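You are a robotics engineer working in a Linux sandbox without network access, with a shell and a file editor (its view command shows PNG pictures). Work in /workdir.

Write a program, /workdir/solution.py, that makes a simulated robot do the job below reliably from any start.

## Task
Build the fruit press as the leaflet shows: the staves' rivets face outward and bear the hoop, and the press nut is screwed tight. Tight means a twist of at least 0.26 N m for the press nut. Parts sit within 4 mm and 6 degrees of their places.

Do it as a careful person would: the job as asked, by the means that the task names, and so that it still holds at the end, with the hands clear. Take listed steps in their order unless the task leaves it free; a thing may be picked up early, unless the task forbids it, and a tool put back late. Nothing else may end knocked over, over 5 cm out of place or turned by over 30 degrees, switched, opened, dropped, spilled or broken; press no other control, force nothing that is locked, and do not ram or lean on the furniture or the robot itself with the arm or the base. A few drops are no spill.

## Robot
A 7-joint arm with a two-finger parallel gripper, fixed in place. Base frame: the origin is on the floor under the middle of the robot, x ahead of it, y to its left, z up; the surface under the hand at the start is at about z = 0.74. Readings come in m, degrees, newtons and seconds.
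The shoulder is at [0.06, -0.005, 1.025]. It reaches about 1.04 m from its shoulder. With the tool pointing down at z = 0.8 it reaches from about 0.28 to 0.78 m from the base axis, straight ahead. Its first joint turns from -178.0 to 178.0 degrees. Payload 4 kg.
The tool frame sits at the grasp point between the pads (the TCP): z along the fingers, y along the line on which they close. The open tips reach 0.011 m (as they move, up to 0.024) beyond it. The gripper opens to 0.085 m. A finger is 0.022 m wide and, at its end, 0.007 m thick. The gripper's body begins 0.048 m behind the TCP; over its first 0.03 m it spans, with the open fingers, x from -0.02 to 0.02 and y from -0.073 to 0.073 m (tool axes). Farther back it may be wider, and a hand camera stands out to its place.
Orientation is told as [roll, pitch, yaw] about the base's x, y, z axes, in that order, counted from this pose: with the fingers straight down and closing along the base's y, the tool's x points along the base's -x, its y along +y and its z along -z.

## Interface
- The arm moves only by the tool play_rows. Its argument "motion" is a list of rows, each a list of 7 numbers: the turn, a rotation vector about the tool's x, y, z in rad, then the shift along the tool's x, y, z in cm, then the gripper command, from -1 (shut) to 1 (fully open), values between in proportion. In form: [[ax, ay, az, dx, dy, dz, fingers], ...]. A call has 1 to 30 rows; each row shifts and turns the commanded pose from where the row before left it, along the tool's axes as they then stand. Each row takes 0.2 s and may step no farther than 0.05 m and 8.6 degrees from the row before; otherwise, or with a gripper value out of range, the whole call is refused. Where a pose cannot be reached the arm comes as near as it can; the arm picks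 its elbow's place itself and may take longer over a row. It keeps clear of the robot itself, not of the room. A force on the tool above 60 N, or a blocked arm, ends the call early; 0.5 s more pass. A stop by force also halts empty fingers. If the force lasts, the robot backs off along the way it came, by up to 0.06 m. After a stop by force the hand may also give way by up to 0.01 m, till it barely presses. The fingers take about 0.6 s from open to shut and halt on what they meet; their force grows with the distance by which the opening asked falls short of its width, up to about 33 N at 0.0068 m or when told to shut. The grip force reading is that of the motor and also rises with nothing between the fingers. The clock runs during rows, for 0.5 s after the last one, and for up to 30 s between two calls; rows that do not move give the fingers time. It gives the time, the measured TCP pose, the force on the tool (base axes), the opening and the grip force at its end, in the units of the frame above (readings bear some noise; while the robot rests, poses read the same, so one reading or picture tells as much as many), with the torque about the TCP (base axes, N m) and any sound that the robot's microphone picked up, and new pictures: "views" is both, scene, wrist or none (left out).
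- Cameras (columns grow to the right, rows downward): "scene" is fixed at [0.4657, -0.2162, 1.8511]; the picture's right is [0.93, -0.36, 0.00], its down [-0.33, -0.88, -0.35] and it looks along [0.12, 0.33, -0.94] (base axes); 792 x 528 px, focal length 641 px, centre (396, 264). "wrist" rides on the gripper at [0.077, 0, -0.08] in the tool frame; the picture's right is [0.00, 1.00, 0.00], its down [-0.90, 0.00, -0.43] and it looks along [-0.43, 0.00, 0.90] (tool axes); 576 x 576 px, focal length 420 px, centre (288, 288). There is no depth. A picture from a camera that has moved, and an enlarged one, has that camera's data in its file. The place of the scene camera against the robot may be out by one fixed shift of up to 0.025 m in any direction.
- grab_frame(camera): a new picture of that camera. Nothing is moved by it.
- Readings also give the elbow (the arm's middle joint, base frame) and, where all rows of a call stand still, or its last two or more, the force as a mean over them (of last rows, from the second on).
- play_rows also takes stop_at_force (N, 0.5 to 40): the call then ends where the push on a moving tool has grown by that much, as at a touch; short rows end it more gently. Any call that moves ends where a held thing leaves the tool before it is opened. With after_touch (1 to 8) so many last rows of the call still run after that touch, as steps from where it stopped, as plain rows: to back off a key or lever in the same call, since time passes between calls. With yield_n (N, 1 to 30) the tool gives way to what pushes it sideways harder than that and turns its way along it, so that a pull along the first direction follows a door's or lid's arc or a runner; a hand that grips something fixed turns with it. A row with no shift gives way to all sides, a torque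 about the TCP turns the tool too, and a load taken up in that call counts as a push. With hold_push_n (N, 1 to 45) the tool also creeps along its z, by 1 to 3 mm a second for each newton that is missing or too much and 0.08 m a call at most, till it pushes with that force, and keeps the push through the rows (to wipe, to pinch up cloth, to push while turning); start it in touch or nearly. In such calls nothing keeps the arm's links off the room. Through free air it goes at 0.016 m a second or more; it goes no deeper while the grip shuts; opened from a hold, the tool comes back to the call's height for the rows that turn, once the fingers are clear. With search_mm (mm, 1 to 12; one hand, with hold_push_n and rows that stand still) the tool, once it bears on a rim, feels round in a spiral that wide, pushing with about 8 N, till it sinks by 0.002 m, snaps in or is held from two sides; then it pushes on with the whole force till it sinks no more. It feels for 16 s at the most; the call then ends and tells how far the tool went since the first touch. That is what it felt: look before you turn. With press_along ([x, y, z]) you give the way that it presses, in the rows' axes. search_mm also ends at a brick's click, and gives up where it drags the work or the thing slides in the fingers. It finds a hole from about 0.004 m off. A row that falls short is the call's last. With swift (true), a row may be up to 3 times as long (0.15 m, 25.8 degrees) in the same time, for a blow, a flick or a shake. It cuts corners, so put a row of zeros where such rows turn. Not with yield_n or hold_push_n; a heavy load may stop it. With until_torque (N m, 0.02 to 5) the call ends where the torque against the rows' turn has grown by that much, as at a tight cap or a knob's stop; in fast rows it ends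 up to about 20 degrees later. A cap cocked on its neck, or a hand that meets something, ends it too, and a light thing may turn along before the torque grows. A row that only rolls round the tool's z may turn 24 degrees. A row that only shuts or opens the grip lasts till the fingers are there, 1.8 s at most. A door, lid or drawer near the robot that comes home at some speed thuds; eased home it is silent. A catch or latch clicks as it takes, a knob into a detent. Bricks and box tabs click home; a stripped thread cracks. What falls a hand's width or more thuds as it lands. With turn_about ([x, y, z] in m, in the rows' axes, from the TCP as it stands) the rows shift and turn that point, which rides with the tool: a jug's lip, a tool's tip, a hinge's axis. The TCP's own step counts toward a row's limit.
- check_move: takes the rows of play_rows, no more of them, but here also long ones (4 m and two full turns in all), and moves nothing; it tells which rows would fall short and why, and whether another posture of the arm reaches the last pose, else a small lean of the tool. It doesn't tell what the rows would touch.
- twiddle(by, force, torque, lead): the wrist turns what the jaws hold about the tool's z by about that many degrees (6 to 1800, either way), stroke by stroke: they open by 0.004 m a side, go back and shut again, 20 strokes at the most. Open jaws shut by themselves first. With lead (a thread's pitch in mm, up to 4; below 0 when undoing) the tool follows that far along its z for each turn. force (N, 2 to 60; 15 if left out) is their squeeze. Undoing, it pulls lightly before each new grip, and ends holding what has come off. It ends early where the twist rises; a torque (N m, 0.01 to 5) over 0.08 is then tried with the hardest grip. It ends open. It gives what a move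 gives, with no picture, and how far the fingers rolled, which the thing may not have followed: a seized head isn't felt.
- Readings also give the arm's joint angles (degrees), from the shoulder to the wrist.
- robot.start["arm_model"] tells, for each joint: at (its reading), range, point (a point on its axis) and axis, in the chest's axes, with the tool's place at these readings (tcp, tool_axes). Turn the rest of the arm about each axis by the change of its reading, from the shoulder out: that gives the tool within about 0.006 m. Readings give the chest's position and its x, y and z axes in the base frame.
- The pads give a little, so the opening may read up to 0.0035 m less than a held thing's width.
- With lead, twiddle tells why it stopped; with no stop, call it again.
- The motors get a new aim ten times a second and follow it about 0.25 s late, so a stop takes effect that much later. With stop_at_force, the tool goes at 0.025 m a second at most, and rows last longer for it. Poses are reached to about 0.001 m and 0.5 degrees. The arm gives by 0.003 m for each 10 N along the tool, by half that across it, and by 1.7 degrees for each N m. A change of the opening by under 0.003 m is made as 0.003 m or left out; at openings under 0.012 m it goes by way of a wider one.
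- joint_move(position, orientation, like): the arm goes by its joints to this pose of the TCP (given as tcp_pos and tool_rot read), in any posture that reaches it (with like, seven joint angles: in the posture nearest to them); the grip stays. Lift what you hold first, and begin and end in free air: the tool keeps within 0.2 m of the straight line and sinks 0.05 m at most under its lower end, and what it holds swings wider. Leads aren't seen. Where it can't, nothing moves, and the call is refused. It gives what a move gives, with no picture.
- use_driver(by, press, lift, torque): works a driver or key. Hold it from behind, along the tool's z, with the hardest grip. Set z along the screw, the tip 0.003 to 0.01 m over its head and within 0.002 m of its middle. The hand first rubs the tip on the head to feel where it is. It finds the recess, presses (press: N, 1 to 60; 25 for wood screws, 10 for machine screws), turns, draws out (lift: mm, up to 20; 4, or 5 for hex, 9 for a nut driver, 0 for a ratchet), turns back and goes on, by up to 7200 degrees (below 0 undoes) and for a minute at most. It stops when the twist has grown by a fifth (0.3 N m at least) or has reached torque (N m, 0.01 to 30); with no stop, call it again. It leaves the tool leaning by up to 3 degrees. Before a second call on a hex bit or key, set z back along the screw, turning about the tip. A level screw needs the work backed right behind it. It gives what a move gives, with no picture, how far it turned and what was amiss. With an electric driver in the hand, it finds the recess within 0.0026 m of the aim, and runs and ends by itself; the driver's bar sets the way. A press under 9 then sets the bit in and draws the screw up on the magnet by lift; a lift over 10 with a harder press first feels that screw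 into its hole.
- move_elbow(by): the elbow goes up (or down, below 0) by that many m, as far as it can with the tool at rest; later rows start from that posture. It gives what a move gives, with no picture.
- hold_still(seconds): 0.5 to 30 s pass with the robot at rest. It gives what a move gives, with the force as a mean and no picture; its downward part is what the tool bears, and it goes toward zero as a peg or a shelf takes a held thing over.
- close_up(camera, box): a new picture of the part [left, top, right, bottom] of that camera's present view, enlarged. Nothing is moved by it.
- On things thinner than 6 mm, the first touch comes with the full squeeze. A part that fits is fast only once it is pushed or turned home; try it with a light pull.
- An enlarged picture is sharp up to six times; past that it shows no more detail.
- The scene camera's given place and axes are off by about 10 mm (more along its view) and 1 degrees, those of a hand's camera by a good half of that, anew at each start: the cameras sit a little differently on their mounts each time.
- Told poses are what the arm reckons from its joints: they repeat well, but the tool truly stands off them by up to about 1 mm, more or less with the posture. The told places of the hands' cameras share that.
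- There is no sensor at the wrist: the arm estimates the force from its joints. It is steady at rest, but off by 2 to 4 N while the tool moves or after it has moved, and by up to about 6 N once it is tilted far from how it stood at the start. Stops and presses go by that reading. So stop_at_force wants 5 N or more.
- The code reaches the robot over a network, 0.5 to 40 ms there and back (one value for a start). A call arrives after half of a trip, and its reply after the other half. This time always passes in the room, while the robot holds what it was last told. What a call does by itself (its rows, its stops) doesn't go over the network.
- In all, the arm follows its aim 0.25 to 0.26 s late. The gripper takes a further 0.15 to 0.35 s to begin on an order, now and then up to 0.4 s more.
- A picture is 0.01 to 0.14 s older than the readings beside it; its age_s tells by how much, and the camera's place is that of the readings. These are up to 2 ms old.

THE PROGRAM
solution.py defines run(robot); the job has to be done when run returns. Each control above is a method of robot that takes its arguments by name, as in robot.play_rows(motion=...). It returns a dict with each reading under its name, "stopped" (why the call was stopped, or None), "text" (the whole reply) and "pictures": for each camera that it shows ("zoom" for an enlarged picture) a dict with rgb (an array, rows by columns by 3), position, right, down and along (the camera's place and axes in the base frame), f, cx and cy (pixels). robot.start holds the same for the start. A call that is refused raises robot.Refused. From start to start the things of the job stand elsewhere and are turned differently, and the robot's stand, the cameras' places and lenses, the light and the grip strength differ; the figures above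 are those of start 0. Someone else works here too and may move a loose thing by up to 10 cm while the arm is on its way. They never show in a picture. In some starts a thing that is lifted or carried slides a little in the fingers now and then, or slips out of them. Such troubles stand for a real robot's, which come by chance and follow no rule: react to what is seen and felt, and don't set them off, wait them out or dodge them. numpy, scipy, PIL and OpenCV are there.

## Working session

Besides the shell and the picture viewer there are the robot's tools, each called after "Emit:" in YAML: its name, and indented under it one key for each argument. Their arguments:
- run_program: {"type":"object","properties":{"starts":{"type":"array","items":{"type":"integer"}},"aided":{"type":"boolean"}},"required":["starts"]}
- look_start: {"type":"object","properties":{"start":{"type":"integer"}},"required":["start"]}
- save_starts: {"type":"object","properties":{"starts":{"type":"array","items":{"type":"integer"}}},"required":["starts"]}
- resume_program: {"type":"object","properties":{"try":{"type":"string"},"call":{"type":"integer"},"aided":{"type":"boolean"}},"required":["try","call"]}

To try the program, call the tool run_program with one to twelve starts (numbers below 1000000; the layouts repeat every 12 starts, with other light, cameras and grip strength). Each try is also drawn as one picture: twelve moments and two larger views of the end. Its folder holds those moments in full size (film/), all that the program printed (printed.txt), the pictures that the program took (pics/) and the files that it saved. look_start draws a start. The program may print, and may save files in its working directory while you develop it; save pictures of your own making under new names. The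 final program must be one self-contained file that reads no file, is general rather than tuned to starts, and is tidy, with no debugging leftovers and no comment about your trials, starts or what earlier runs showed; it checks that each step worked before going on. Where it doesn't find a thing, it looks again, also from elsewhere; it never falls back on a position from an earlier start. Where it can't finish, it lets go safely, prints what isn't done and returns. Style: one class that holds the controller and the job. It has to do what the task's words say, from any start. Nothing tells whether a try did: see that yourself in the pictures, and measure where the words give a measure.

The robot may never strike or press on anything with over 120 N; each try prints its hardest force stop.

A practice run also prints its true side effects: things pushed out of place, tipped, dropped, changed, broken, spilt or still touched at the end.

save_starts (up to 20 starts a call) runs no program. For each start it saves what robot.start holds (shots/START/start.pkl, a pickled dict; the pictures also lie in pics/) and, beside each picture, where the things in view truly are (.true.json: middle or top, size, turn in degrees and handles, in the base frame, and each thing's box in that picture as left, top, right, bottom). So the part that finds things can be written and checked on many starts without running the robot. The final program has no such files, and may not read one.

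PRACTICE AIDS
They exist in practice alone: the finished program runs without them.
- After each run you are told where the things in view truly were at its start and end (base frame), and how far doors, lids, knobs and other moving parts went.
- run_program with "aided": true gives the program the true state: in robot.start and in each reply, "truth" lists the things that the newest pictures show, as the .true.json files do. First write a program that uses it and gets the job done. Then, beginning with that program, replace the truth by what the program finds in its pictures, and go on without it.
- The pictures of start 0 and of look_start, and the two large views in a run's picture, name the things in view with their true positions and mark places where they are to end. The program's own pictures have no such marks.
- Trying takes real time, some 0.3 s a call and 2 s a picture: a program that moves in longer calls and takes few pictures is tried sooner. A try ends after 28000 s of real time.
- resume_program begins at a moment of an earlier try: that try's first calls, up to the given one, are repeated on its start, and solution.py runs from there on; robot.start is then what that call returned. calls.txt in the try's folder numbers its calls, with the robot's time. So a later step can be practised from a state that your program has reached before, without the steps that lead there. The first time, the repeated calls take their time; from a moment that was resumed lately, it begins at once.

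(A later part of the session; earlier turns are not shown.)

```bash
cd /workdir && cat src/60_act*
```

```text
    # ------------------------------------------------------------ handling

    def in_place(self, part):
        """Whether a part sits in one of its places; till it is tight, the nut's place is anywhere on the thread."""
        if part.kind == 'press nut':
            local = inv(self.press) @ part.T
            highest = TIGHT_NUT if self.tight else SEATS[part.kind][0] * MM
            return guided(part.kind, local) and TIGHT_NUT - 4 * MM < local[2, 3] < highest + 4 * MM
        near = [T for T in self.seats(part.kind) if apart(part.T, T)[0] < 3.2 * MM]
        return part.sure and any(apart(part.T, T @ R)[1] < rad(5.3) for T in near for R in likenesses(part.kind, 120))

    def strayings(self, part):
        """Poses that a part may have taken by itself: a stave leans in its slot, the nut slips round in the fingers."""
        if part.views or abs(part.T[2, 2]) < 0.98:
            return []
        if part.kind == 'stave':
            foot, most = shift(z=-0.047 * np.sign(part.T[2, 2])), 2.6 if self.in_press(part) else 8
            return [part.T @ foot @ turn(X, angle) @ inv(foot) for angle in rad(steps(most, 1.3))]
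        return [part.T @ turn(Z, angle) for angle in rad(np.arange(0, 180, 4)) if part.kind == 'press nut']

    def in_press(self, part):
        return np.linalg.norm((part.T - self.press)[:2, 3]) < 0.07

    def confirm(self, part, view, least_credit=0.36):
        """Fits a part to a close view; raises if it is not where it was known to be."""
        blockers = self.world([part])
        if part.views:
            give = (0.05,) * 3 + (0.002,) * 3
        else:
            give = (0.006, 0.006, 0.02) + ((3e-4, 3e-4, 6e-4) if self.in_press(part) else (8e-4, 8e-4, 2e-4))

        def settled(start):
            T, _ = fit(body_of(part.kind), start, [view] + part.views, (2, 1.2, 0.8), blockers, give)
            return edge_credit(part.kind, T, [view], blockers), T

        best = settled(part.T)
        if best[0] < 0.7:
            rivals = [(credit_there - 0.04, T) for credit_there, T in map(settled, self.strayings(part))]
            best = max([best] + rivals, key=lambda pair: pair[0])
        part.credit, T = best
        if part.credit < least_credit:
            self.lose(part)
            raise RuntimeError(f'the {part.kind} is not where it was')
        part.T = T
        if part.kind == 'stave':
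            read_rivet(part, [view], blockers)

    def measure_hold(self, view):
        """Finds how the held part sits between the fingers, where it may have slid or turned."""
        part, back, pivot = self.held, inv(view.tool), shift(z=0.012)
        own = changed(view, eye=self.mount, hand=placed(view.hand, back))
        blockers = placed(only(self.world(), 'boxes', 'drums'), back)
        s, give = placed(body_of(part.kind), inv(pivot) @ part.in_hand), (0.002, 0.012, 0.002, 0.0008, 0.0001, 0.0008)

        def settled(start, trust):
            T = fit(s, start, [own], (2, 1.2, 0.8, 0.6), blockers, give, 1e-6)[0] @ inv(pivot) @ part.in_hand
            core = apply(T, CORES[part.kind])[None]
            alike = likeness('wood', [own], core, blockers, 1)[0] if part.kind == 'stave' else 1
            return edge_credit(part.kind, T, [own], blockers, trust) * min(1, 0.3 + 0.8 * alike), T

        slides = twist_grid(ry=rad(steps(14, 2)), x=steps(0.015, 0.0015), z=steps(0.015, 0.0015))
        best = settled(pivot, 0.7)
        needed = best[0] + 0.06
        for start in [pivot @ turn(Y, angle) for angle in rad([0, -30, 30]) if needed < 0.82]:
            scores = rate(s, start, [own], slides, 1.0 * MM, blockers)
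            for i in peaks(slides * (0, 0.05, 0, 1, 0, 1), scores, 4 * MM, 6):
                credit_there, T = settled(nudged(start, slides[i]), 0.2)
                worth = credit_there - 5 * np.linalg.norm(slides[i, 3:])
                needed, best = (worth, (credit_there, T)) if worth > needed else (needed, best)
        part.credit, part.in_hand = best

    def measure_roll(self, view):
        """Finds how far an upright stave is turned about its length between the fingers."""
        blockers, give = only(self.world(), 'boxes', 'drums'), (0.002, 0.002, 0.04) + (0.3 * MM,) * 3
        T, _ = fit(body_of('stave'), view.tool @ self.held.in_hand, [view], (1.2, 1, 0.8, 0.6), blockers, give, 1e-6)
        self.held.in_hand = inv(view.tool) @ T

    def check_grip(self):
        """Raises if the held part has left the fingers."""
        part = self.held
        part.T = self.tool @ part.in_hand
        if self.reading['width'] < max(part.width - 5 * MM, 0.4 * part.width):
            self.lose(part)
            raise RuntimeError(f'the {part.kind} has slipped out of the fingers')

    def withdraw(self):
        """Draws the open hand back along its axis."""
        self.inch(self.tool @ shift(z=-0.02), 0.007)
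        self.glide(self.aim @ shift(z=0.02 - STANDOFF))

    def close_in(self, T):
        """Slides the open fingers gently up to a grasp; returns whether they got there."""
        self.inch(T @ shift(z=-0.03), 0.02)
        if self.inch(T @ shift(z=-0.008), 0.005, 8) or self.inch(T @ shift(z=-0.008), 0.002, 6):
            self.inch(T, 0.002, 6)
        return (inv(T) @ self.tool)[2, 3] > -3 * MM

    def take(self, move):
        """Closes the fingers on a part; returns False if a close look shows that the move has to be planned anew."""
        part, planned, sure = move.part, move.part.T @ move.grasp, move.part.sure
        self.set_opening(move.width + 2 * move.gap)
        self.travel(planned @ shift(z=-STANDOFF))
        self.confirm(part, self.snap())
        T = part.T @ move.grasp
        if apart(T, planned)[0] > 2.5 * MM or apart(T, planned)[1] > rad(10) or sure > part.sure:
            return False
        if not self.close_in(T):
            self.withdraw()
            self.lose(part)
            raise RuntimeError(f'the fingers met something on their way to the {part.kind}')
        off = twist_between(np.eye(4), inv(T) @ self.tool)
        self.grip(0)
        part.firm = move.way == 'firm'
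        if not max(1.5 * MM, part.firm * (move.width - 4.5 * MM)) < self.reading['width'] < move.width + 2.5 * MM:
            self.grip(move.width + 2 * move.gap)
            self.withdraw()
            self.lose(part)
            raise RuntimeError(f'the fingers did not close on the {part.kind} as they should')
        self.held, self.reviewed = part, self.reviewed and part.kind not in ('stave', 'press nut')
        part.views, part.fitted, part.width = [], False, move.width if part.firm else 8 * MM
        part.in_hand = inv(move.grasp @ nudged(np.eye(4), off * (0, 1, 0, 1, 0, 1)))
        return True

    def lift(self, source):
        """Raises the held part clear of the site that it was taken from."""
        start = self.tool
        for lift, step, force in zip(source.lifts, (0.004, 0.012), (20, None)):
            self.inch(shift(*lift) @ start, step, force)
            self.check_grip()

    def sight(self, site, view):
        """The site's pose as the view shows it, going by the socket, slot, pegs or spindle that is to take the part."""
        held, on_pegs = self.held, (self.held.kind, site.name) == ('block', 'press')
        guides = join(placed(PRESS, self.press), shapes_of(self.fitted()))
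        if on_pegs:
            guides.wire = shapes_of(self.fitted('plate', 'block')).wire
        mouth = site.T[:3, 3] + Z * (site.entry - underside(held.kind, site.T))
        guides.wire = guides.wire[np.linalg.norm(guides.wire[:, :3] - mouth, axis=1) < 0.11]
        blockers = join(placed(SHAPES[held.kind], view.tool @ held.in_hand), shapes_of(without(self.loose(), [held])))
        give = (1e-5, 1e-5, 0.01 if on_pegs else 1e-5, 0.0004, 0.0004, 0.0001)
        T, _ = fit(placed(guides, shift(*-mouth)), shift(*mouth), [view], (1.5, 1.0, 0.7), blockers, give, 1e-6)
        return T @ shift(*-mouth) @ site.T

    def bring(self, T, height, step, force=None):
        """Moves the held part to this height above the pose T; returns the height at which it then is."""
        self.inch(shift(z=height) @ T @ inv(self.held.in_hand), step, force)
        self.check_grip()
        return self.held.T[2, 3] - T[2, 3]

    def insert(self, site):
        """Lowers the held part into its socket or slot or onto its spindle or pegs; returns whether it went home."""
        toward = unit((self.tool @ self.mount)[:3, 2] * (1, 1, 0) + 1e-6 * X)
        self.bring(site.T, site.entry + 0.022, 0.015)
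        for tries, (along, across) in enumerate(PROBES):
            self.bring(site.T, site.entry + 0.007, 0.005, 8)
            view, stubborn = self.snap(), tries > 0 and self.held.kind == 'stave'
            self.measure_hold(view)
            if stubborn:
                self.measure_roll(view)
            T = shift(*(along * toward + across * np.cross(Z, toward)) * MM) @ self.sight(site, view)
            inside = max(site.entry - 0.009, 0.002)
            legs = ((site.entry + 0.0045, 0.002), (site.entry + 0.002, 0.002), (inside, 0.001))
            if all(self.bring(T, height, step, 10 if stubborn else 6) < height + 2.5 * MM for height, step in legs):
                break
        else:
            return False
        T = shift(*(self.held.T[:3, 3] - T[:3, 3]) * (0.5, 0.5, 0)) @ T
        for force in (10, 14, 18):
            if self.held.T[2, 3] - T[2, 3] > 0.007:
                self.bring(T, 0.004, 0.005, force)
        slack = np.clip(site.entry - 7 * MM, 3.5 * MM, 9 * MM)
        return -5.5 * MM < self.bring(T, -0.007 - site.drop, 0.001, 7) + site.drop < slack + site.drop

    def lay(self, site):
        """Lowers the held part onto the bare board or table; returns whether it got there."""
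        self.bring(site.T, 0.03, 0.012, None if self.held.firm else 8)
        self.bring(site.T, 0.006, 0.005, 8)
        return self.bring(site.T, -0.007, 0.0015, 5) < (2 * MM if self.held.firm else 0.02)

    def release(self):
        self.held = None
        self.grip(self.reading['width'] + 2 * NARROW_GAP + 2 * MM)
        self.withdraw()

    def put(self, site):
        """Carries the held part to a site and leaves it there; raises, still holding it, if it does not go in."""
        part, hover = self.held, shift(*site.lifts[-1]) @ site.T
        self.travel(hover @ inv(part.in_hand))
        self.check_grip()
        if part.firm:
            self.measure_hold(self.snap())
            part.firm = part.credit > 0.52
        hand = join(hand_at(self.reading['width']), hand_at(self.reading['width'] + 2 * NARROW_GAP))
        way_down = [shift(z=z) @ site.T @ inv(part.in_hand) for z in spread(0, site.lifts[-1][2], 0.01)]
        if (site.entry and not part.firm) or not all(self.reachable(T, hand, site.cloud, 0) for T in way_down):
            raise RuntimeError(f'the {part.kind} has slid too far in the fingers')
        if not (self.insert(site) if site.entry else self.lay(site)):
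            self.mishaps.append(site.T @ inv(part.in_hand))
            self.bring(hover, 0, 0.008)
            raise RuntimeError(f'the {part.kind} does not go in')
        part.T = shift(z=-site.drop) @ site.T
        self.release()
        if part.firm:
            self.confirm(part, self.snap(), 0.36 if site.name == 'press' else 0.56)
            part.fitted = self.in_place(part)
        else:
            self.lose(part)

    def push(self, move):
        """Slides a part along the ground with the shut fingertips."""
        part, planned = move.part, move.part.T @ move.grasp
        self.set_opening(0)
        self.travel(planned @ shift(z=-STANDOFF))
        before = part.T
        self.confirm(part, self.snap())
        if apart(before, part.T)[0] > 2.5 * MM:
            return
        arrived = self.close_in(shift(*(part.T - before)[:3, 3]) @ planned)
        if arrived:
            self.inch(shift(*move.slide) @ self.tool, 0.003, 11)
            self.inch(shift(*-RUN_UP * unit(move.slide)) @ self.tool, 0.002)
            part.T = move.after
        self.withdraw()
        self.lose(part)
        if not arrived:
            raise RuntimeError(f'the fingers met something beside the {part.kind}')

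    def make(self, move):
        """Carries out a move; a grasp that leads to trouble, or round in circles, is noted to be shunned."""
        part = move.part
        tool, part.moves, part.inspected = part.T @ move.grasp, part.moves + 1, False
        self.mishaps.append(tool)
        try:
            if move.way == 'push':
                self.push(move)
            elif self.take(move):
                self.lift(move.source)
                self.put(move.target)
        except RuntimeError:
            part.setbacks += 1
            raise
        if part.moves < 6:
            self.mishaps.pop()

    def nut_grasp(self, nut):
        """The upright grasp across the nut's bar from which the wrist can turn clockwise the farthest."""
        grasps = [turn(Z, angle) @ pose(0.016 * Z, DOWN) for angle in (0, np.pi)]
        rolls = [-np.inf if q is None else q[6] for q, _ in (posture(self.arm, nut.T @ grasp) for grasp in grasps)]
        return Record(part=nut, grasp=grasps[np.argmax(rolls)], width=32 * MM, gap=WIDE_GAP, way='firm')

    def wrist_room(self):
        """How far the wrist can still turn clockwise."""
        return rad(self.reading['joint angles'][6] - 2) - self.arm.limits[6, 0]

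    def wind(self, angle, rows, **options):
        """Turns the held nut clockwise; returns whether it went all the way."""
        start = self.tool
        self.play([self.aim @ turn(Z, angle * (k + 1) / rows) for k in range(rows)], free=False, **options)
        return apart(start @ turn(Z, angle), self.tool)[1] < rad(4) and self.wrist_room() > 0

    def on_thread(self, T):
        """The nearest pose that the nut can have on the spindle."""
        return pose((*self.press[:2, 3], max(T[2, 3], self.press[2, 3] + TIGHT_NUT))) @ turn(Z, heading(T[:3, 0]))

    def screw(self, nut):
        """Gives the nut up to half a turn, and notes when it has become tight."""
        nut.T = self.on_thread(nut.T)
        if not self.take(self.nut_grasp(nut)):
            return
        if not self.wind(np.clip(self.wrist_room() - rad(8), 0.5, np.pi), 30, hold_push_n=8, until_torque=0.55):
            for _ in range(30):
                self.settle()
                self.tight = self.reading['moment'][2] > TIGHT_TWIST
                if self.tight or not self.wind(rad(3), 2):
                    break
        self.check_grip()
        self.release()
        nut.T, nut.fitted = self.on_thread(nut.T), True
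```

```bash
cd /workdir && cat src/55_plan* 
```

```text
    # ------------------------------------------------------------ planning

    def headroom(self, kind, T, cloud):
        """How far a part has to rise from T to be well above what stands close by."""
        skin = apply(T, SHAPES[kind].cloud)
        near = cloud[np.abs(cloud[:, :2] - T[:2, 3]).max(1) < 0.15]
        close = np.isfinite(cKDTree(skin[::3, :2]).query(near[:, :2], distance_upper_bound=0.04)[0])
        return max(0.045, near[close, 2].max(initial=0) + 0.024 - skin[:, 2].min())

    def site(self, kind, T, cloud, name, cost=0.0, entry=0.0, drop=0.0, lifts=None):
        """A place where a part lies or may be put.

        entry is how far above T the part first meets what guides it, and drop how far below T it comes to rest."""
        far = np.linalg.norm(cloud[:, :2] - T[:2, 3], axis=1)
        cloud = cloud[far < np.interp(cloud[:, 2] - self.press[2, 3], (-0.03, 0.1), (0.2, 0.5))]
        lifts = lifts or [Z * self.headroom(kind, T, cloud)]
        return Record(kind=kind, T=T, name=name, cost=cost, entry=entry, drop=drop, lifts=lifts, cloud=cloud, known={})

    def things_near(self, part, reach):
        near = [p for p in without(self.parts, [part]) if apart(p.T, part.T)[0] < reach]
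        return [placed(PRESS, self.press)] + [shapes_of([p]) for p in near]

    def source(self, part, T):
        """The site from which a loose part is taken if it lies at T; None if it cannot be lifted there."""
        first = way_out(part.kind, T, self.things_near(part, 0.22 + apart(T, part.T)[0]))
        if first is None:
            return None
        cloud = self.world([part]).cloud
        rise = self.headroom(part.kind, shift(*first) @ T, cloud) - 0.012
        return self.site(part.kind, T, cloud, 'source', lifts=[first, first + rise * Z])

    def vacant(self, part, T, margin):
        """Whether the part could come down to T without touching a loose part."""
        solids = shapes_of(p for p in without(self.loose(), [part]) if apart(p.T, T)[0] < 0.3)
        return all(gap_between(part.kind, shift(z=z) @ T, solids) > margin for z in (0, 0.02, 0.04, 0.07, 0.1))

    def seats(self, kind):
        """The places of a kind of part in the press; those of the blocks follow the plate's pegs."""
        base = self.press
        for plate in self.fitted('plate') if kind == 'block' else []:
            base = pose((*plate.T[:2, 3], self.press[2, 3])) @ turn(Z, heading(plate.T[:3, 0]))
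        return seats_of(kind, base)

    def goal_sites(self, part):
        """The free places of a part in the press, in each way that it may be turned there."""
        kind, cloud, sites = part.kind, self.world([part]).cloud, []
        taken = [p.T[:3, 3] for p in without(self.fitted(kind), [part])]
        drop, lead = WASHER_DROP * (kind == 'washer'), PLATE_LEAD * (kind == 'plate')
        for T in self.seats(kind):
            others = np.linalg.norm(np.reshape(taken, (-1, 3)) - T[:3, 3], axis=1)
            if others.min(initial=1) > 0.015 and self.vacant(part, T, MM):
                entry = (SEATS[kind][1] - SEATS[kind][0]) * MM + underside(kind, T) - drop
                site = self.site(kind, shift(z=drop) @ T @ turn(Z, lead), cloud, 'press', entry=entry, drop=drop)
                sites += [changed(site, T=site.T @ R, cost=0.3 * (R[2, 2] * part.T[2, 2] < -0.5))
                          for R in likenesses(kind)]
        return sites

    def rack_sites(self, part):
        """The free slots of the racks, for a stave with its rivet end up; toward the robot if it could not be seen."""
        cloud, sites = self.world([part]).cloud, []
        for x, y in RACK_SLOTS:
            T = self.press @ shift(x * MM, y * MM, BOARD + 55 * MM)
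            elsewhere = part is self.held or part.T[2, 2] < 0.9 or apart(part.T, T)[0] > 0.015
            if elsewhere and self.vacant(part, T, 6 * MM):
                site = self.site('stave', T, cloud, 'rack', 1.5 * (part.inspected and not part.sure), RACK_TOP - BOARD)
                sites += [site, changed(site, T=T @ turn(Z, np.pi), cost=0.0)]
        return sites

    def flat_sites(self, part, attitudes, margin=0.008):
        """Roomy spots in easy reach on the bare board or table, for a part in each attitude and turned all round."""
        kind, cloud, sites = part.kind, self.world([part]).cloud, []
        spots = apply(self.press, [(x, y, 0) for x in steps(0.52, 0.02) for y in steps(0.2, 0.02) + 0.06])
        spots[:, 2] = ground(self.press, spots)
        obstacles = cKDTree(cloud[:, :2])
        for R, k in itertools.product(attitudes, range(12)):
            R = turn(Z, k * np.pi / 6) @ R
            outline_points = apply(R, SHAPES[kind].cloud)[::len(SHAPES[kind].cloud) // 30, :2]
            room = obstacles.query(spots[:, None, :2] + outline_points, distance_upper_bound=0.1)[0].min(1)
            awkward = np.abs(np.linalg.norm(spots[:, :2], axis=1) - 0.56) / 0.2 + 3 * np.exp(-room / 0.025)
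            awkward += (spots[:, 2] < self.press[2, 3] + BOARD) * 0.3
            for i in peaks(spots, (room > margin) / (1 + awkward), 0.12, 3):
                T = pose(spots[i] + Z * (underside(kind, R) + 3 * MM)) @ R
                sites.append(self.site(kind, T, cloud, 'flat', 0.5 * awkward[i], drop=3 * MM))
        return sites

    def rough_costs(self, site, poses):
        """For many grasps at once, a lower bound of what it costs to use them at a site."""
        tools = site.T @ poses
        leans = np.arccos(np.clip(-tools[:, 2, 2], -1, 1))
        reach = np.linalg.norm(tools[:, :3, 3] - self.arm.lengths[2] * tools[:, :3, 2] - self.arm.shoulder, axis=1)
        possible = (leans < STEEPEST) & (reach < 0.985 * sum(self.arm.lengths[:2]))
        return np.where(possible, site.cost + (leans / rad(65)) ** 2, np.inf)

    def access(self, site, grasp, width):
        """How deep a grasp may go at a site with a wide and with a narrow gap, and what reaching there costs."""
        T = site.T @ grasp
        key = (np.rint(T * 2000).astype(int).tobytes(), width)
        if key not in site.known:
            site.known[key] = self.try_access(site, T, width) or (-1, -1, np.inf)
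        return site.known[key]

    def try_access(self, site, T, width, gap=NARROW_GAP):
        """The same for a pose of the tool; None if the hand or the arm has no room there."""
        span = apply(T, hand_corners(width))
        margin = 0.3 * MM if site.kind == 'washer' else 1.5 * MM
        depth = ((span[:, 2] - ground(self.press, span) - margin) / -T[2, 2]).min()
        local = apply(inv(T), site.cloud)
        heights, local = site.cloud[local[:, 2] > -0.3, 2], local[local[:, 2] > -0.3]
        narrow = min(depth, free_depth(local, width, gap))
        if narrow < DEPTHS[0]:
            return None
        there = T @ shift(z=min(narrow, 0.015))
        reached = [posture(self.arm, P) for P in (there, there @ shift(z=-STANDOFF), shift(*site.lifts[-1]) @ there)]
        if any(q is None or effort(q, reached[0][0]) > 1.2 for q, _ in reached):
            return None
        _, elbow, wrist = forward(self.arm, reached[0][0])
        forearm = shape(drums=np.r_[(elbow + wrist) / 2, unit(elbow - wrist), self.arm.lengths[1] / 2 + 0.04, 0.06])
        if distances(site.cloud[site.cloud[:, 2] > wrist[2] - 0.08], forearm).min(initial=1) < 0.01:
            return None
        above = local[heights > span[:, 2].min() - 0.03]
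        for a, b in zip([np.zeros(3)] + site.lifts, site.lifts):
            for share in spread(0, 1, 0.009 / np.linalg.norm(b - a))[1:]:
                narrow = min(narrow, free_depth(above - (a + share * (b - a)) @ T[:3, :3], width, gap))
        cost = 0.5 * max(strain for _, strain in reached)
        cost += 1.5 * sum(apart(T, P)[1] < rad(12) and (np.abs(apply(inv(T), P[:3, 3])) < (0.01, 0.01, 0.04)).all()
                          for P in self.mishaps)
        if site.entry:
            cost += min(self.blindness(site, T @ shift(z=min(narrow, 0.008)), width) / (0.5 * MM), 6)
        return min(narrow, free_depth(local, width, WIDE_GAP)), narrow, cost

    def blindness(self, site, tool, width):
        """How far out the wrist camera may be about where the held part's foot is, just before it enters its guide."""
        raised = shift(z=site.entry + 7 * MM)
        tool, T = raised @ tool, raised @ site.T
        view = Record(eye=tool @ self.mount, **self.lens, hand=placed(hand_in_view(width), tool))
        blockers = join(placed(only(RING, 'drums'), self.press),
                        *[placed(only(SHAPES[p.kind], 'boxes'), p.T) for p in self.fitted()])
        t = trace(placed(only(body_of(site.kind), 'wire', 'rods', 'balls', 'boxes', 'drums'), T), view, blockers)

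        def slides(points):
            swing = np.cross(tool[:3, 1], points - tool[:3, 3])
            return np.stack(np.broadcast_arrays(swing, tool[:3, 0], tool[:3, 2]), -2)

        J = dot(slides(t.points), ways_across(view, t)[:, None])
        foot = slides(T[:3, 3] - Z * underside(site.kind, T))[:, :2]
        certainty = J.T @ J / (0.5 * MM) ** 2 + np.diag(np.array([0.1, 0.005, 0.005]) ** -2)
        return np.sqrt(np.trace(foot.T @ np.linalg.inv(certainty) @ foot))

    def transfer(self, source, targets, ceiling, onward=None, grasps=None):
        """The cheapest way, below the ceiling, to take a part from its source to one of the targets with one grasp.

        onward(target) is the cost of going on from there."""
        grasps, later = grasps or grasps_of(source.kind), {}
        least = grasps.costs.min(1)
        taking = least + self.rough_costs(source, grasps.poses)
        bounds = np.array([taking + self.rough_costs(t, grasps.poses) for t in targets]).reshape(-1, len(least))
        queue = [(bounds[t, g], 0, t, g) for t, g in zip(*np.nonzero(bounds < ceiling))]
        heapq.heapify(queue)
        while queue:
            cost, stage, t, g = heapq.heappop(queue)
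            if cost > ceiling:
                break
            wide, narrow, extra = self.access(source, grasps.poses[g], grasps.widths[g])
            limit = 1.0
            if stage:
                _, limit, more = self.access(targets[t], grasps.poses[g], grasps.widths[g])
                extra += more
            holds = np.where(DEPTHS <= min(narrow, limit), grasps.costs[g] + 0.6 * (DEPTHS > wide), np.inf)
            depth = DEPTHS[np.argmin(holds)]
            if stage == 3 or (stage == 2 and onward is None):
                return Record(source=source, target=targets[t], grasp=grasps.poses[g] @ shift(z=depth),
                              width=grasps.widths[g], gap=WIDE_GAP if depth <= wide else NARROW_GAP, cost=cost)
            if stage == 2:
                later[t] = later[t] if t in later else onward(targets[t])
                extra += later[t]
            cost = bounds[t, g] - least[g] + holds.min() + extra
            if cost < ceiling:
                heapq.heappush(queue, (cost, stage + 1, t, g))
        return None

    def upright_sites(self, part):
        """Places where a part can wait, the right way up, for a better grasp."""
        if part.kind == 'stave':
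            return self.rack_sites(part)
        return self.flat_sites(part, [UPSIDE_DOWN if part.T[2, 2] < 0 and part.kind not in ONE_WAY_UP else np.eye(4)])

    def lying_sites(self, part):
        return self.flat_sites(part, LYING.get(part.kind, []))

    def onward(self, targets, ceiling, otherwise=np.inf):
        """A function that tells what it costs to go on from a site to the best of the targets."""
        def cost(site):
            move = self.transfer(changed(site, T=shift(z=-site.drop) @ site.T, cost=0.0), targets, ceiling)
            return 0.25 * move.cost if move else otherwise
        return cost

    def at_rest(self, part, T, things):
        """The pose in which a part that has slid to T comes to lie."""
        if part.kind != 'stave':
            return T
        R = LYING['stave'][int(T[2, 1] < 0)]
        height = ground(self.press, T[:3, 3]) + underside('stave', R)
        flat = shift(*T[:2, 3], height) @ turn(Z, heading(T[:3, 2]) - heading(R[:3, 2])) @ R
        return flat if min(gap_between('stave', flat, s) for s in things) > -MM else T

    def crowding(self, part, cloud):
        """A function that tells how hemmed in, or how far off, the part would be at a pose."""
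        heights = cloud[:, 2] - self.press[2, 3]
        trees = {level: [cKDTree(cloud[heights > level + above, :2]) for above in (3 * MM, 25 * MM)]
                 for level in (TABLE, BOARD)}

        def cost(T):
            points = apply(T, SHAPES[part.kind].cloud[::7])[:, :2]
            low, tall = trees[BOARD if ground(self.press, T[:3, 3]) > self.press[2, 3] + TABLE + MM else TABLE]
            near = np.exp(-low.query(points)[0] / 0.012) + np.exp(-tall.query(points)[0] / 0.03)
            crosswise = abs(np.cross(T[:3, 2], unit(T[:3, 3] * (1, 1, 0)))[2])
            return near.mean() + max(np.hypot(*T[:2, 3]) - 0.68, 0) / 0.2 * (0.6 + crosswise)
        return cost

    def pushes(self, part):
        """The pushes that the hand has room for, with how much freer each leaves the part, the best first."""
        things, cloud, options = self.things_near(part, 0.35), self.world([part]).cloud, []
        crowding, chance = self.crowding(part, cloud), np.random.default_rng(part.moves)
        back = inv(self.press)
        brink = min(TABLE_FRONT + 0.04, apply(back, part.T[:3, 3])[1] - 3 * MM)
        for spot, inward, way in push_lines(part.kind, part.T):
            poses = list(itertools.islice(sliding(part.kind, part.T, spot, inward, way, things), 24))
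            for count in (n for n in (2, 3, 5, 8, 12, 17, 24) if n <= len(poses)):
                after = self.at_rest(part, poses[count - 1], things)
                if apply(back, after[:3, 3])[1] > brink:
                    top = min(spot[2], apply(after @ inv(part.T), spot)[2])
                    options.append(Record(gain=crowding(part.T) - crowding(after) - 0.7 * count * PUSH_STEP,
                                          line=(*spot[:2], round(top, 3), *way),
                                          slide=way * (count * PUSH_STEP + RUN_UP), after=after))

        @functools.cache
        def tools(line):
            way = np.array(line[3:])
            return [(tool, free_slide(tool, way, cloud)) for tool in pushing_poses(part.kind, part.T, line[:3], way)]

        for push in sorted(options, key=lambda push: chance.uniform(0, 0.03 * part.moves) - push.gain):
            site = self.site(part.kind, part.T, cloud, 'push', lifts=[push.slide])
            for tool in (tool for tool, room in tools(push.line) if room >= np.linalg.norm(push.slide)):
                _, depth, cost = self.try_access(site, tool, 0.0, 0.0) or (-1, -1, np.inf)
                if depth >= 0 and cost < 1.5:
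                    yield changed(push, part=part, grasp=inv(part.T) @ tool, way='push')
                    break

    def freeing_push(self, part):
        """A push along the ground after which a part can be grasped."""
        spots = self.flat_sites(part, LYING['stave'] if part.kind == 'stave' else [pose(axes=part.T[:3, :3])])
        for push in itertools.islice(self.pushes(part), 10):
            site = push.gain > 0 and self.source(part, push.after)
            if site and (self.transfer(site, spots, 4.5)
                         or self.transfer(site, spots, 4.0, grasps=rough_grasps(part.kind, push.after, NARROW_GRASP))):
                return push
        return None

    def easing_push(self, part):
        """A push along the ground that leaves a part clearly freer, while that has not been tried too often."""
        push = next(self.pushes(part), None) if part.moves < 10 else None
        return push if push and push.gain > 0.05 else None

    def rough_move(self, part, widest):
        """A move that takes a part as it lies to a roomy spot."""
        source, spots = self.source(part, part.T), self.flat_sites(part, [pose(axes=part.T[:3, :3])], 0.02)
        onward = self.onward(self.upright_sites(part), 4.0, 1.5)
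        move = source and self.transfer(source, spots, 12.0, onward, rough_grasps(part.kind, part.T, widest))
        return move and changed(move, part=part, way='rough')

    def next_move(self, parts, their_turn=True):
        """The best move that brings one of the parts nearer to its place, or into it if it is their turn; or None.

        A part goes to its place, else to where it can wait upright, else to where it can lie, the easy ways first."""
        def rank(part):
            return part.setbacks // 2, not guided(part.kind, inv(self.press) @ part.T), -part.T[2, 3]

        options, finders = [], (self.goal_sites, self.upright_sites, self.lying_sites)
        for part in sorted(parts, key=rank):
            if source := self.source(part, part.T):
                options.append((part, source, [functools.cache(functools.partial(f, part)) for f in finders]))
        for ceilings, onward_ceiling in (({0: 4.0, 1: 4.5}, 4.0), ({2: 5.5}, 4.0), ({0: 8.0, 1: 8.0, 2: 9.0}, 8.0)):
            for (part, source, sites), (stage, ceiling) in itertools.product(options, ceilings.items()):
                onward = self.onward(sites[stage - 1](), onward_ceiling) if stage else None
                move = (stage or (part.sure and their_turn)) and self.transfer(source, sites[stage](), ceiling, onward)
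                if move:
                    return changed(move, part=part, way='firm')
        resorts = (lambda p: self.rough_move(p, NARROW_GRASP if p.kind == 'stave' else FULL_OPENING),
                   self.freeing_push, self.easing_push, lambda p: self.rough_move(p, FULL_OPENING))
        return next(filter(None, (resort(part) for resort in resorts for part in parts)), None)

    def refuge(self):
        """The best site at which the held part can be left with the grasp as it is, from a little height if need be."""
        part, grasp = self.held, inv(self.held.in_hand)
        known = self.upright_sites(part) + self.lying_sites(part) if part.firm else []
        flat = self.flat_sites(part, [pose(axes=part.T[:3, :3])], 0.02)
        raised = [[changed(s, T=shift(z=z) @ s.T, drop=s.drop + z) for s in flat] for z in (0, 0.01, 0.025)]
        for sites in [known] + raised:
            costs = [self.grasp_cost(site, grasp, self.reading['width']) for site in sites]
            if min(costs, default=np.inf) < np.inf:
                return sites[np.argmin(costs)]
        raise RuntimeError(f'there is nowhere to put the {part.kind} down')

    def grasp_cost(self, site, grasp, width):
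        """What it costs to be at a site with a grasp that is no longer free to choose."""
        cost = self.rough_costs(site, grasp[None])[0]
        _, depth, more = self.access(site, grasp, width) if cost < np.inf else (-1, -1, 0)
        return cost + more if depth > -1.5 * MM else np.inf
```

```bash
cd /workdir && cat src/45_grasps*; cat src/25_things*
```

```text
# ---------------------------------------------------------------- grasps
# A grasp is a line along which the hand comes in. Its pose has the fingertips level with an anchor in the part;
# the depth is how far they go on past it.

DEPTHS = np.arange(-12, 37) * MM
WIDE_GAP, NARROW_GAP = 7 * MM, 3.5 * MM
STEEPEST, STANDOFF = rad(68), 0.07
RUN_UP, PUSH_STEP = 3 * MM, 6 * MM


def pinch(width, anchors, xs, zs, cost=0.0, at=np.eye(4)):
    """A way to close on a part along the y axis of the frame at; xs and zs span the patch that the pads can touch."""
    patch = np.stack(np.meshgrid(spread(*xs, 2.0), [0], spread(*zs, 1.5)), -1).reshape(-1, 3)
    anchors = [np.array([x, 0, z]) * MM for x, z in anchors]
    return Record(width=width * MM, anchors=anchors, patch=patch * MM, cost=cost, at=at)


def all_round(width, heights, zs, sideways=(0,)):
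    anchors = list(itertools.product(sideways, heights))
    return [pinch(width, anchors, (0, 0), zs, at=turn(Z, k * np.pi / 12)) for k in range(12)]


PINCHES = {
    'drain tube': all_round(26, (-32, -16, 0, 16, 32), (-42, 42)),
    'stave': [pinch(30, [(0, z) for z in (-44, -30, -15, 0, 15, 30, 44)], (-3, 3), (-53, 53), at=turn(Z, np.pi / 2)),
              pinch(9, [(0, z) for z in (-44, -20, 0, 44)], (-13, 13), (-53, 53))]
             + [pinch(7, [(0, 0)], (0, 0), (-3, 3), 2.0, frame(RIVET, Y, X) @ turn(Z, k * np.pi / 6))
                for k in range(6)],
    'hoop': [pinch(12, [(side * 86, 0), (side * 90, 0)], sorted((side * 73, side * 96)), (-7, 7)) for side in (-1, 1)]
            + [pinch(4, [(0, 0)], (-8, 8), (-9, 9), 1.0, turn(Z, k * np.pi / 6) @ shift(y=70.2 * MM))
               for k in range(12)],
    'plate': all_round(32, (4, 10), (-4, 16)),
    'block': [pinch(54, [(0, z) for z in (-8, 0, 8)], (-9, 9), (-16, 16), at=turn(Z, np.pi / 2)),
              pinch(22, [(x, z) for x in (-14, 0, 14) for z in (-8, 0, 8)], (-25, 25), (-16, 16)),
              pinch(36, [(0, z) for z in (-14, 0, 14)], (-9, 9), (-25, 25), at=frame((0, 0, 0), X, Y))],
    'thrust disc': all_round(58, (0,), (-6, 6), (-5, 0, 5)),
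    'washer': all_round(36, (0,), (-1.5, 1.5), (-5, 0, 5)),
    'press nut': all_round(32, (0, 8), (-15, 15))
                 + [pinch(10, [(side * 31, 0)], sorted((side * 17, side * 46)), (0, 0), 1.0,
                          shift(z=NUT_BAR) @ turn(X, k * np.pi / 12)) for side in (-1, 1) for k in range(12)],
}


@functools.cache
def hand_front(width, gap):
    """For each mm of the tool's x and y, how far ahead the hand reaches, with a margin, as it closes from this gap."""
    spots = np.stack(np.meshgrid(np.arange(-110, 111), np.arange(-110, 111), [0], indexing='ij'), -1)[:, :, 0] * MM
    front = np.full(spots.shape[:2], -9.0)
    margins = np.array([1.4, 1.4, 2, 2, 2] * 2 + [4] * 7) * MM
    for opening in spread(width + 4.4 * MM, width + 2 * gap, 3 * MM) if gap else [width]:
        hand = hand_at(opening)
        for box, margin in zip(hand.boxes, margins):
            axes = box[3:12].reshape(3, 3)
            start, way = (spots - box[:3]) @ axes.T, axes[:, 2] + 1e-9
            a, b = (-box[12:] - margin - start) / way, (box[12:] + margin - start) / way
            enter, leave = np.minimum(a, b).max(-1), np.maximum(a, b).min(-1)
            front = np.maximum(front, np.where(enter < leave, leave + fingertip(width) - fingertip(opening), -9))
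    for drum in hand.drums:
        covered = np.linalg.norm(spots, axis=-1) < drum[7] + 6 * MM
        front = np.maximum(front, np.where(covered, drum[2] + drum[6] + 6 * MM, -9))
    return front


@functools.cache
def hand_corners(width):
    """The corners of the hand as it closes on this width, with some room round those behind the fingers."""
    points = np.concatenate([corners(hand_at(width + 2 * gap)) for gap in (0, WIDE_GAP)])
    return points + np.outer(points[:, 2] < -0.04, 4 * MM * Z)


def free_depth(local, width, gap):
    """How far the hand can go on along its axis before it comes too near the points, given in the tool's frame."""
    cells = np.clip(np.rint(local[:, :2] / MM).astype(int) + 110, 0, 220)
    return (local[:, 2] - hand_front(width, gap)[cells[:, 0], cells[:, 1]]).min(initial=9.0)


def hold_costs(patch, middle, tip):
    """How poor the hold is at each depth, for a patch and the part's middle given in the tool's frame."""
    patch = patch[np.abs(patch[:, 0]) < 11 * MM][:, ::2]
    past = tip + DEPTHS[:, None] - patch[:, 1]
    inside = np.minimum(np.minimum(past, 34 * MM - past), 11 * MM - np.abs(patch[:, 0]))
    share = (inside > 0) / np.maximum((inside > 0).sum(1, keepdims=True), 1)
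    centre = share @ patch
    radius = (share * np.linalg.norm(patch - centre[:, None], axis=2)).sum(1)
    bite, lever = inside.max(1, initial=0), np.linalg.norm(centre - middle[::2], axis=1)
    on_pad = np.abs(tip + DEPTHS - centre[:, 1] - 12 * MM)
    cost = 2 * MM / (radius + MM) * (1 + lever / (50 * MM)) + 5 * np.exp(-bite / (2 * MM)) + on_pad / (60 * MM)
    return np.where(bite > 1.2 * MM, cost, np.inf)


def grasp_table(kind, rows):
    """Poses in the part's frame, widths, and costs at each depth, of the grasps that the part leaves room for."""
    for grasp, width, costs in rows:
        costs[DEPTHS > free_depth(apply(inv(grasp), SHAPES[kind].cloud), width, WIDE_GAP)] = np.inf
    rows = [row for row in rows if row[2].min() < 6]
    return Record(poses=np.reshape([r[0] for r in rows], (-1, 4, 4)), widths=[r[1] for r in rows],
                  costs=np.reshape([r[2] for r in rows], (-1, len(DEPTHS))))


@functools.cache
def grasps_of(kind):
    """The grasps that hold a part in a known way."""
    rows = []
    for p in PINCHES[kind]:
        for anchor, flip, k in itertools.product(p.anchors, (0, np.pi), range(24)):
            local = shift(*anchor) @ turn(Y, k * np.pi / 12) @ turn(Z, flip) @ shift(z=-fingertip(p.width))
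            costs = hold_costs(apply(inv(local), p.patch), inv(p.at @ local)[:3, 3], fingertip(p.width))
            rows.append((p.at @ local, p.width, p.cost + costs))
    return grasp_table(kind, rows)


def level_jaws(at, azimuth, slant):
    """The tool's pose at a point, with its jaws level and its axis leaning by the slant."""
    return pose(at) @ turn(Z, azimuth) @ pose(axes=DOWN) @ turn(Y, slant)


def rough_grasps(kind, T, widest):
    """Grasps with level jaws that take a part as it happens to lie, and may turn it as they close."""
    skin, rows = apply(T, SHAPES[kind].cloud), []
    anchors = apply(T, [z * Z for z in ((-0.03, 0, 0.03) if kind in ('stave', 'drain tube') else (0,))])
    for anchor, k, slant in itertools.product(anchors, range(36), rad([-50, -35, -20, 0, 20, 35, 50])):
        G = level_jaws(anchor, k * np.pi / 18, slant)
        local = apply(inv(G), skin)
        lane = np.abs(local[:, 0]) < 13 * MM
        across = local[lane, 1]
        width = np.round(np.ptp(across) / (2 * MM)) * 2 * MM
        if width <= min(widest, FULL_OPENING - 2 * WIDE_GAP):
            lower_side = min(skin[lane][side > side.max() - 3 * MM, 2].mean() for side in (across, -across))
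            below = DEPTHS * np.cos(slant) + 11 * MM * abs(np.sin(slant)) + min(lower_side - anchor[2] + MM, 0)
            lever = np.linalg.norm(anchor - T[:3, 3])
            costs = width / 0.03 + lever / 0.06 + 3 * np.exp(-below / (4 * MM)) + below / 0.1
            grasp = inv(T) @ G @ shift(0, across.min() + np.ptp(across) / 2, -fingertip(width))
            rows.append((grasp, width, np.where(below > 2.4 * MM, costs, np.inf)))
    return grasp_table(kind, rows)


def push_lines(kind, T):
    """The ways to push a part along the ground: the spot on its side, the way into that side, and the push's way."""
    skin = apply(T, SHAPES[kind].cloud) - T[:3, 3]
    length = heading(T[:3, 2 if abs(T[2, 2]) < 0.7 else 0])
    for side, share in itertools.product(length + np.arange(4) * np.pi / 2, (0, 0.45, -0.45, 0.85, -0.85)):
        depths, offsets = skin @ bearing(side), skin @ bearing(side + np.pi / 2)
        miss = np.abs(offsets - share * np.abs(offsets).max())
        lane = miss < miss.min() + 4 * MM
        face = skin[lane & (depths < depths[lane].min() + 4 * MM)]
        for angle in rad([0, 30, -30]):
            yield T[:3, 3] + np.r_[face[:, :2].mean(0), face[:, 2].max()], bearing(side), bearing(side + angle)


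def sliding(kind, T, spot, inward, way, things):
    """The poses of a pushed part, one for each step, till it jams among the things or turns off the fingertip."""
    left, turned, P = np.cross(Z, way), 0.0, T
    lever = (spot - T[:3, 3]) * (1, 1, 0)
    lever -= left * np.clip(lever @ left, -6 * MM, 6 * MM)
    drag = 0.8 * np.linalg.norm((SHAPES[kind].cloud @ T[:2, :3].T), axis=1).max()
    while apply(turn(Z, turned), inward) @ way > np.cos(rad(45)):
        arm = apply(turn(Z, turned), lever)
        spins = np.cross(arm, way)[2] * PUSH_STEP / (drag ** 2 + arm @ arm) + rad([0, 1, -1, 2.5, -2.5, 4, -4])
        tip = P[:3, 3] + arm
        options = ((spin, shift(*tip + way * PUSH_STEP) @ turn(Z, spin) @ shift(*-tip) @ P) for spin in spins)
        spin, P = next(((spin, Q) for spin, Q in options if passable(kind, T, things, [Q], 0)), (0, None))
        if P is None:
            return
        turned += spin
        yield P


def pushing_poses(kind, T, spot, way):
    """Poses, the better ones first, from which the shut fingertips can push a part below the spot, with a run-up."""
    skin = apply(T, SHAPES[kind].cloud)
    heights = (min(spot[2] - 7 * MM, skin[:, 2].min() + 8 * MM), spot[2] - 3 * MM)
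    slants = rad([0, 20, -20, 40, -40, 55, -55])
    for oblique, height, slant, k in itertools.product((0, 0.5), heights, slants, range(4)):
        tool = level_jaws((*spot[:2], height), heading(way) + (k + oblique) * np.pi / 2, slant)
        tool, back = tool @ shift(11 * MM * np.sign(tool[2, 0].round(3)), 0, -fingertip(0)), 0.01
        while back < 0.035 and (gap := distances(apply(inv(tool), skin + back * way), hand_at(0)).min()) < RUN_UP:
            back += RUN_UP - gap + 0.3 * MM
        if back < 0.035 and tool[:3, 2] @ way > -0.7:
            yield shift(*-back * way) @ tool


def free_slide(tool, way, cloud):
    """How far the shut hand can go this way from a pose, with room to draw back anywhere along it."""
    local, gone = apply(inv(tool), cloud[np.linalg.norm(cloud - tool[:3, 3] - 0.08 * way, axis=1) < 0.25]), 0.0
    while gone < 0.2 and free_depth(local - gone * way @ tool[:3, :3], 0.0, 0.0) >= 0:
        gone += PUSH_STEP
    return gone - PUSH_STEP


# ---------------------------------------------------------------- where parts go

# Height of each part's middle when it is set down in the press (the nut on the start of the thread),
# and the height at which its underside first meets what guides it.
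SEATS = {'drain tube': (20.5, 154), 'stave': (33, 0), 'hoop': (70.5, 88), 'plate': (79, 154), 'block': (93, 82),
         'thrust disc': (117, 154), 'washer': (124.5, 154), 'press nut': (152.7, 154)}
TIGHT_NUT = 141 * MM
TIGHT_TWIST = 0.62
# The nut drags the plate round a little as it becomes tight, so the plate is set down turned the other way.
PLATE_LEAD = rad(2.3)
# The fingers reach below the thin washer, so it is let go a little above its seat.
WASHER_DROP = 5 * MM
# A rough grasp of a stave that is wider than this swings it a long way round.
NARROW_GRASP = 47 * MM
UPSIDE_DOWN = turn(X, np.pi)
ONE_WAY_UP = ('stave', 'plate', 'press nut')
# How parts come to rest on their sides.
LYING = {'stave': [turn(X, np.pi / 2), turn(X, rad(-85.7))], 'drain tube': [turn(X, np.pi / 2)],
         'block': [turn(X, np.pi / 2), turn(Y, np.pi / 2)], 'press nut': [turn(X, np.pi / 2), turn(X, -np.pi / 2)]}


def seats_of(kind, press):
    """The places of this kind of part in the press."""
    middle = press @ shift(z=SEATS[kind][0] * MM)
    if kind == 'stave':
        return [middle @ turn(Z, k * np.pi / 5) @ shift(y=SOCKET_RADIUS) for k in range(10)]
    return [middle @ shift(y=side * 32 * MM) for side in (-1, 1)] if kind == 'block' else [middle]


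def likenesses(kind, count=24):
    """The turns under which a part fits its place as well as before."""
    spins = {'stave': 1, 'hoop': 2, 'plate': 2, 'block': 2}.get(kind, count)
    flips = [np.eye(4)] if kind in ONE_WAY_UP else [np.eye(4), UPSIDE_DOWN]
    return [turn(Z, 2 * np.pi * k / spins) @ flip for flip in flips for k in range(spins)]


def underside(kind, T):
    """How far a part reaches below its middle."""
    return -(SHAPES[kind].cloud @ T[2, :3]).min()


def passable(kind, T, things, poses, room):
    """Whether a part can go from T through the poses and gain this room from the things that it is not seated in."""
    for s in things:
        gap = gap_between(kind, T, s)
        rubs = (gap_between(kind, P, s) < min(gap - 1.2 * MM + 0.15 * (P - T)[2, 3], room) for P in poses)
        if gap > -5 * MM and any(rubs):
            return False
    return True


def way_out(kind, T, things):
    """The shift after which a part can rise straight up from among the things; None if it is pinned."""
    slants = [bearing(a * np.pi / 4) * np.sin(b) + Z * np.cos(b) for b in rad([30, 60, 82]) for a in range(8)]
    firsts = [0.012 * Z] + [way * far for far in (0.025, 0.05, 0.08) for way in slants]
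    for room, first in itertools.product((3 * MM, 0.5 * MM), firsts):
        moves = [first * share for share in (0.2, 0.4, 0.7, 1)] + [first + z * Z for z in np.arange(0.008, 0.07, 0.008)]
        if passable(kind, T, things, [shift(*move) @ T for move in moves], room):
            return first
    return None


# Where to try a part that does not go in at once: mm along and across the camera's line of sight.
PROBES = [(0, 0), (0, 0), (1.6, 0), (-1.6, 0), (0, 1.3), (0, -1.3), (3.2, 0), (-3.2, 0),
          (2, 2), (-2, -2), (2, -2), (-2, 2)]
MOST_STEPS = 150

# ---------------------------------------------------------------- the press, its parts and the hand
# The press's frame: origin in the middle of the socket ring's top, x along the board toward the washer's stand,
# y away from the spout. Every part's frame has its origin in the middle and z up as the part is fitted.

TABLE, BOARD, RACK_TOP = -69 * MM, -58 * MM, -42 * MM
BOARD_HALF = np.array([430, 165]) * MM
TABLE_FRONT, SOCKET_RADIUS = -209 * MM, 61.5 * MM
RACK_SLOTS = [(-273 + 56 * k, y) for y in (5, 95) for k in range(-2, 3)]
RIVET = np.array([0, 7.5, 25]) * MM
NUT_BAR = 5 * MM


def decagon(apothem):
    return [bearing(np.pi / 5 * k)[:2] * apothem / np.cos(np.pi / 10) for k in range(10)]


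RING = join(border(decagon(70.4), 0), border(decagon(52.6), 0, -1),
            ring_of(border(rectangle(0, 61.5, 30.8, 9.8), 0, -1), 10),
            rim(100, -6, step=8), rim(97, -6, out=-1, step=8), only(cylinder(7, -22, 154), 'rods', 'drums', 'cloud'))
RACKS = join(*[cuboid((-410, -136), (y - 14, y + 14), (-58, -42), 1, 8) for y in (5, 95)],
             *[border(rectangle(x, y, 32.5, 11), -42, -1) for x, y in RACK_SLOTS])
BOARD_EDGE = border(rectangle(0, 0, 860, 330), -58, step=12)
STANDS = join(cylinder(6.5, -58, -40, at=(-360, -95)), cuboid((368, 388), (-95, -55), (-58, -50), 1))
LEDGES = join(border(rectangle(0, 0, 860, 330), -58, step=4), edge((-700, -209, -69), (700, -209, -69), Z, -Y))
PAN = join(ring_of(only(cuboid((-17, 17), (52.6, 70.4), (-22, 0)), 'cloud'), 10), wall(97, 100, -23, -6, 32),
           only(cylinder(94, -30, -22), 'drums', 'cloud'),
           only(cuboid((-5, 5), (-131, -98), (-32, -13)), 'boxes', 'cloud'))
FOOT = join(cuboid((-12, 12), (92, 114), (-58, -50), 1), cuboid((-12, 12), (70, 92), (-58, -30), 1))
PRESS = join(RING, RACKS, BOARD_EDGE, STANDS, shape(cloud=LEDGES.wire[:, :3]), PAN,
             ring_of(only(FOOT, 'boxes', 'cloud'), 3),
             block_of((-430, 430), (-165, 165), (-69, -58)), block_of((-800, 800), (-209, 500), (-100, -69)))

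SLAT = cuboid((-15, 15), (-4.5, 4.5), (-55, 55), 1.7, 4)
RIVET_HEAD = placed(cylinder(3.5, 4.5, 10.5, 2), shift(z=RIVET[2]) @ turn(X, -np.pi / 2))
NUT_ARM = join(only(placed(cylinder(5, 16, 46), shift(z=NUT_BAR) @ turn(Y, np.pi / 2)), 'rods', 'drums', 'cloud'),
               only(cylinder(8, -3, 13, at=(54, 0)), 'cloud'), shape(balls=np.array([54, 0, 5, 8.8]) * MM))
# What shows how a round part is turned.
MARKS = {'hoop': ring_of(cuboid((71, 98), (-6, 6), (-9, 9), 1.7, 4), 2), 'press nut': ring_of(NUT_ARM, 2),
         'plate': join(*[cylinder(3, -4, 3, 2, (x, y)) for x in (-15, 15) for y in (-32, 32)])}
SHAPES = {
    'drain tube': join(cylinder(13, -42.5, 42.5, 3), bore(7.7, -42.5, 42.5)),
    'stave': join(SLAT, RIVET_HEAD),
    'hoop': join(only(cylinder(72, -9, 9, 7), 'wire', 'rods'), bore(68.8, -9, 9, 7), wall(68.8, 72, -9, 9, 24),
                 MARKS['hoop']),
    'plate': join(cylinder(54, -16, -4), cylinder(16, -4, 16, 3), bore(7.5, -16, 16), MARKS['plate']),
    'block': join(cuboid((-27, 27), (-11, 11), (-18, 18), 0.9, 4),
                  *[rim(3.6, up * 18, up, 0, 1.5, (x, 0)) for x in (-15, 15) for up in (-1, 1)]),
    'thrust disc': join(cylinder(29, -6, 6, 4), bore(7.4, -6, 6)),
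    'washer': join(cylinder(18, -1.5, 1.5, 3), bore(7.6, -1.5, 1.5)),
    'press nut': join(cylinder(16, -15, 15, 3), bore(7.5, -15, 15), MARKS['press nut']),
}
# The parts in the leaflet's order.
COUNTS = {'drain tube': 1, 'stave': 10, 'hoop': 1, 'plate': 1, 'block': 2, 'thrust disc': 1, 'washer': 1,
          'press nut': 1}
FINISHES = {'drain tube': 'dotted', 'stave': 'pale wood', 'hoop': 'red', 'plate': 'pale wood', 'block': 'brown wood',
            'thrust disc': 'iron', 'washer': 'brass', 'press nut': 'red'}


def shapes_of(parts):
    """The parts as one shape, each where it lies."""
    return join(*[placed(SHAPES[p.kind], p.T) for p in parts])


def circle(radius, z):
    return [radius * bearing(a) + z * Z for a in rad([0, 90, 180, 270, 45, 135, 225, 315])]


# Points that lie well inside a part's outline from wherever it is seen.
CORES = {kind: np.array(points) * MM for kind, points in {
    'drain tube': [(0, 0, z) for z in (-28, -14, 0, 14, 28)],
    'stave': [(x, 0, z) for x in (-9, 9) for z in (-47, -16, 8, 47)],
    'hoop': circle(70.4, 3), 'plate': circle(44, -6), 'block': [(x, 0, z) for x in (-22, 0, 22) for z in (-9, 9)],
    'thrust disc': circle(19, 3), 'washer': circle(13, 1), 'press nut': circle(10, -3)}.items()}

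FULL_OPENING = 85.2 * MM


def fingertip(opening):
    """How far the fingertips reach beyond the TCP."""
    return np.sqrt((56.7 * MM) ** 2 - (opening / 2 - 5.5 * MM) ** 2) - 32 * MM


@functools.cache
def hand_shape(opening_mm):
    """The gripper with its cameras and the wrist, in the tool's frame."""
    pad, tip = opening_mm / 2, fingertip(opening_mm * MM) / MM
    crank = rad(38 - 0.48 * opening_mm)

    def link(a, b, half_width):
        a, b = np.array([0, *a]), np.array([0, *b])
        half = np.linalg.norm(b - a) / 2 + 4
        bar = block_of((-half_width, half_width), (-6, 6), (-half, half))
        return placed(bar, frame((a + b) / 2 * MM, b - a, X))

    finger = join(block_of((-11, 11), (pad, pad + 7), (tip - 38, tip)),
                  block_of((-7.5, 7.5), (pad + 7, pad + 13.5), (tip - 38, tip - 6)),
                  link((pad + 8, tip - 44), (pad + 27, tip - 49), 14), link((pad + 6, tip - 54), (13, -80), 19.5),
                  link((pad + 27, tip - 50), (30.6 + 32 * np.cos(crank), -85 + 32 * np.sin(crank)), 14))
    return join(ring_of(finger, 2),
                block_of((-20, 20), (-26, 26), (-70, -48)), block_of((-20, 20), (-44, 44), (-100, -64)),
                block_of((-14, 14), (-66, 66), (-96, -72)), block_of((-57, -32), (-15, 15), (-122, -80)),
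                block_of((62, 98), (-15, 15), (-120, -82)), block_of((30, 75), (-8, 8), (-135, -100)),
                block_of((25, 76), (-46, 46), (-172, -134)),
                shape(drums=[np.r_[0, 0, -0.148, Z, 0.050, 0.039], np.r_[0, 0, -0.275, Z, 0.077, 0.050]]))


def hand_at(opening):
    return hand_shape(int(round(min(opening, FULL_OPENING) / MM)))


def hand_in_view(opening):
    """The fingers and the palm, which the wrist camera sees."""
    return shape(boxes=hand_at(opening).boxes[:13])


def distances(points, solids):
    """From each point to the nearest of the solids; below zero inside one."""
    best = np.full(len(points), 9.0)
    if len(solids.boxes):
        axes = solids.boxes[:, 3:12].reshape(-1, 3, 3)
        over = np.abs(axes @ points.T - axes @ solids.boxes[:, :3, None]) - solids.boxes[:, 12:, None]
        best = (np.sqrt((np.maximum(over, 0) ** 2).sum(1)) + np.minimum(over.max(1), 0)).min(0)
    for drum in solids.drums:
        d = points - drum[:3]
        along = d @ drum[3:6]
        a, b = np.abs(along) - drum[6], np.sqrt(np.maximum(dot(d, d) - along ** 2, 0)) - drum[7]
        best = np.minimum(best, np.hypot(np.maximum(a, 0), np.maximum(b, 0)) + np.minimum(np.maximum(a, b), 0))
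    return best


def corners(solids):
    """Points that span the solids."""
    signs = np.array(list(itertools.product((-1, 1), repeat=3)))
    points = [box[:3] + (signs * box[12:]) @ box[3:12].reshape(3, 3) for box in solids.boxes]
    for drum in solids.drums:
        ring = [np.r_[bearing(a)[:2] * drum[7], z * drum[6]] for a in np.arange(12) * np.pi / 6 for z in (-1, 1)]
        points.append(apply(frame(drum[:3], drum[3:6], (0.8, 0.5, 0.3)), ring))
    return np.concatenate(points)


def ground(press, points):
    """Height of the board or the table under each point."""
    local = apply(inv(press), points)
    return press[2, 3] + np.where((np.abs(local[..., :2]) < BOARD_HALF).all(-1), BOARD, TABLE)


def clearance(solids, T, cloud, press, horizon=0.05):
    """How near the solids, set at the pose T, come to the cloud or the ground, up to the horizon."""
    if not hasattr(solids, 'span'):
        solids.span = corners(solids)
    span = apply(T, solids.span)
    gap = min(horizon, (span[:, 2] - ground(press, span)).min())
    near = cloud[((cloud > span.min(0) - horizon) & (cloud < span.max(0) + horizon)).all(1)]
    near = apply(inv(T), near)
    near = near[((near > solids.span.min(0) - horizon) & (near < solids.span.max(0) + horizon)).all(1)]
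    return min(gap, distances(near, solids).min()) if len(near) else gap
```

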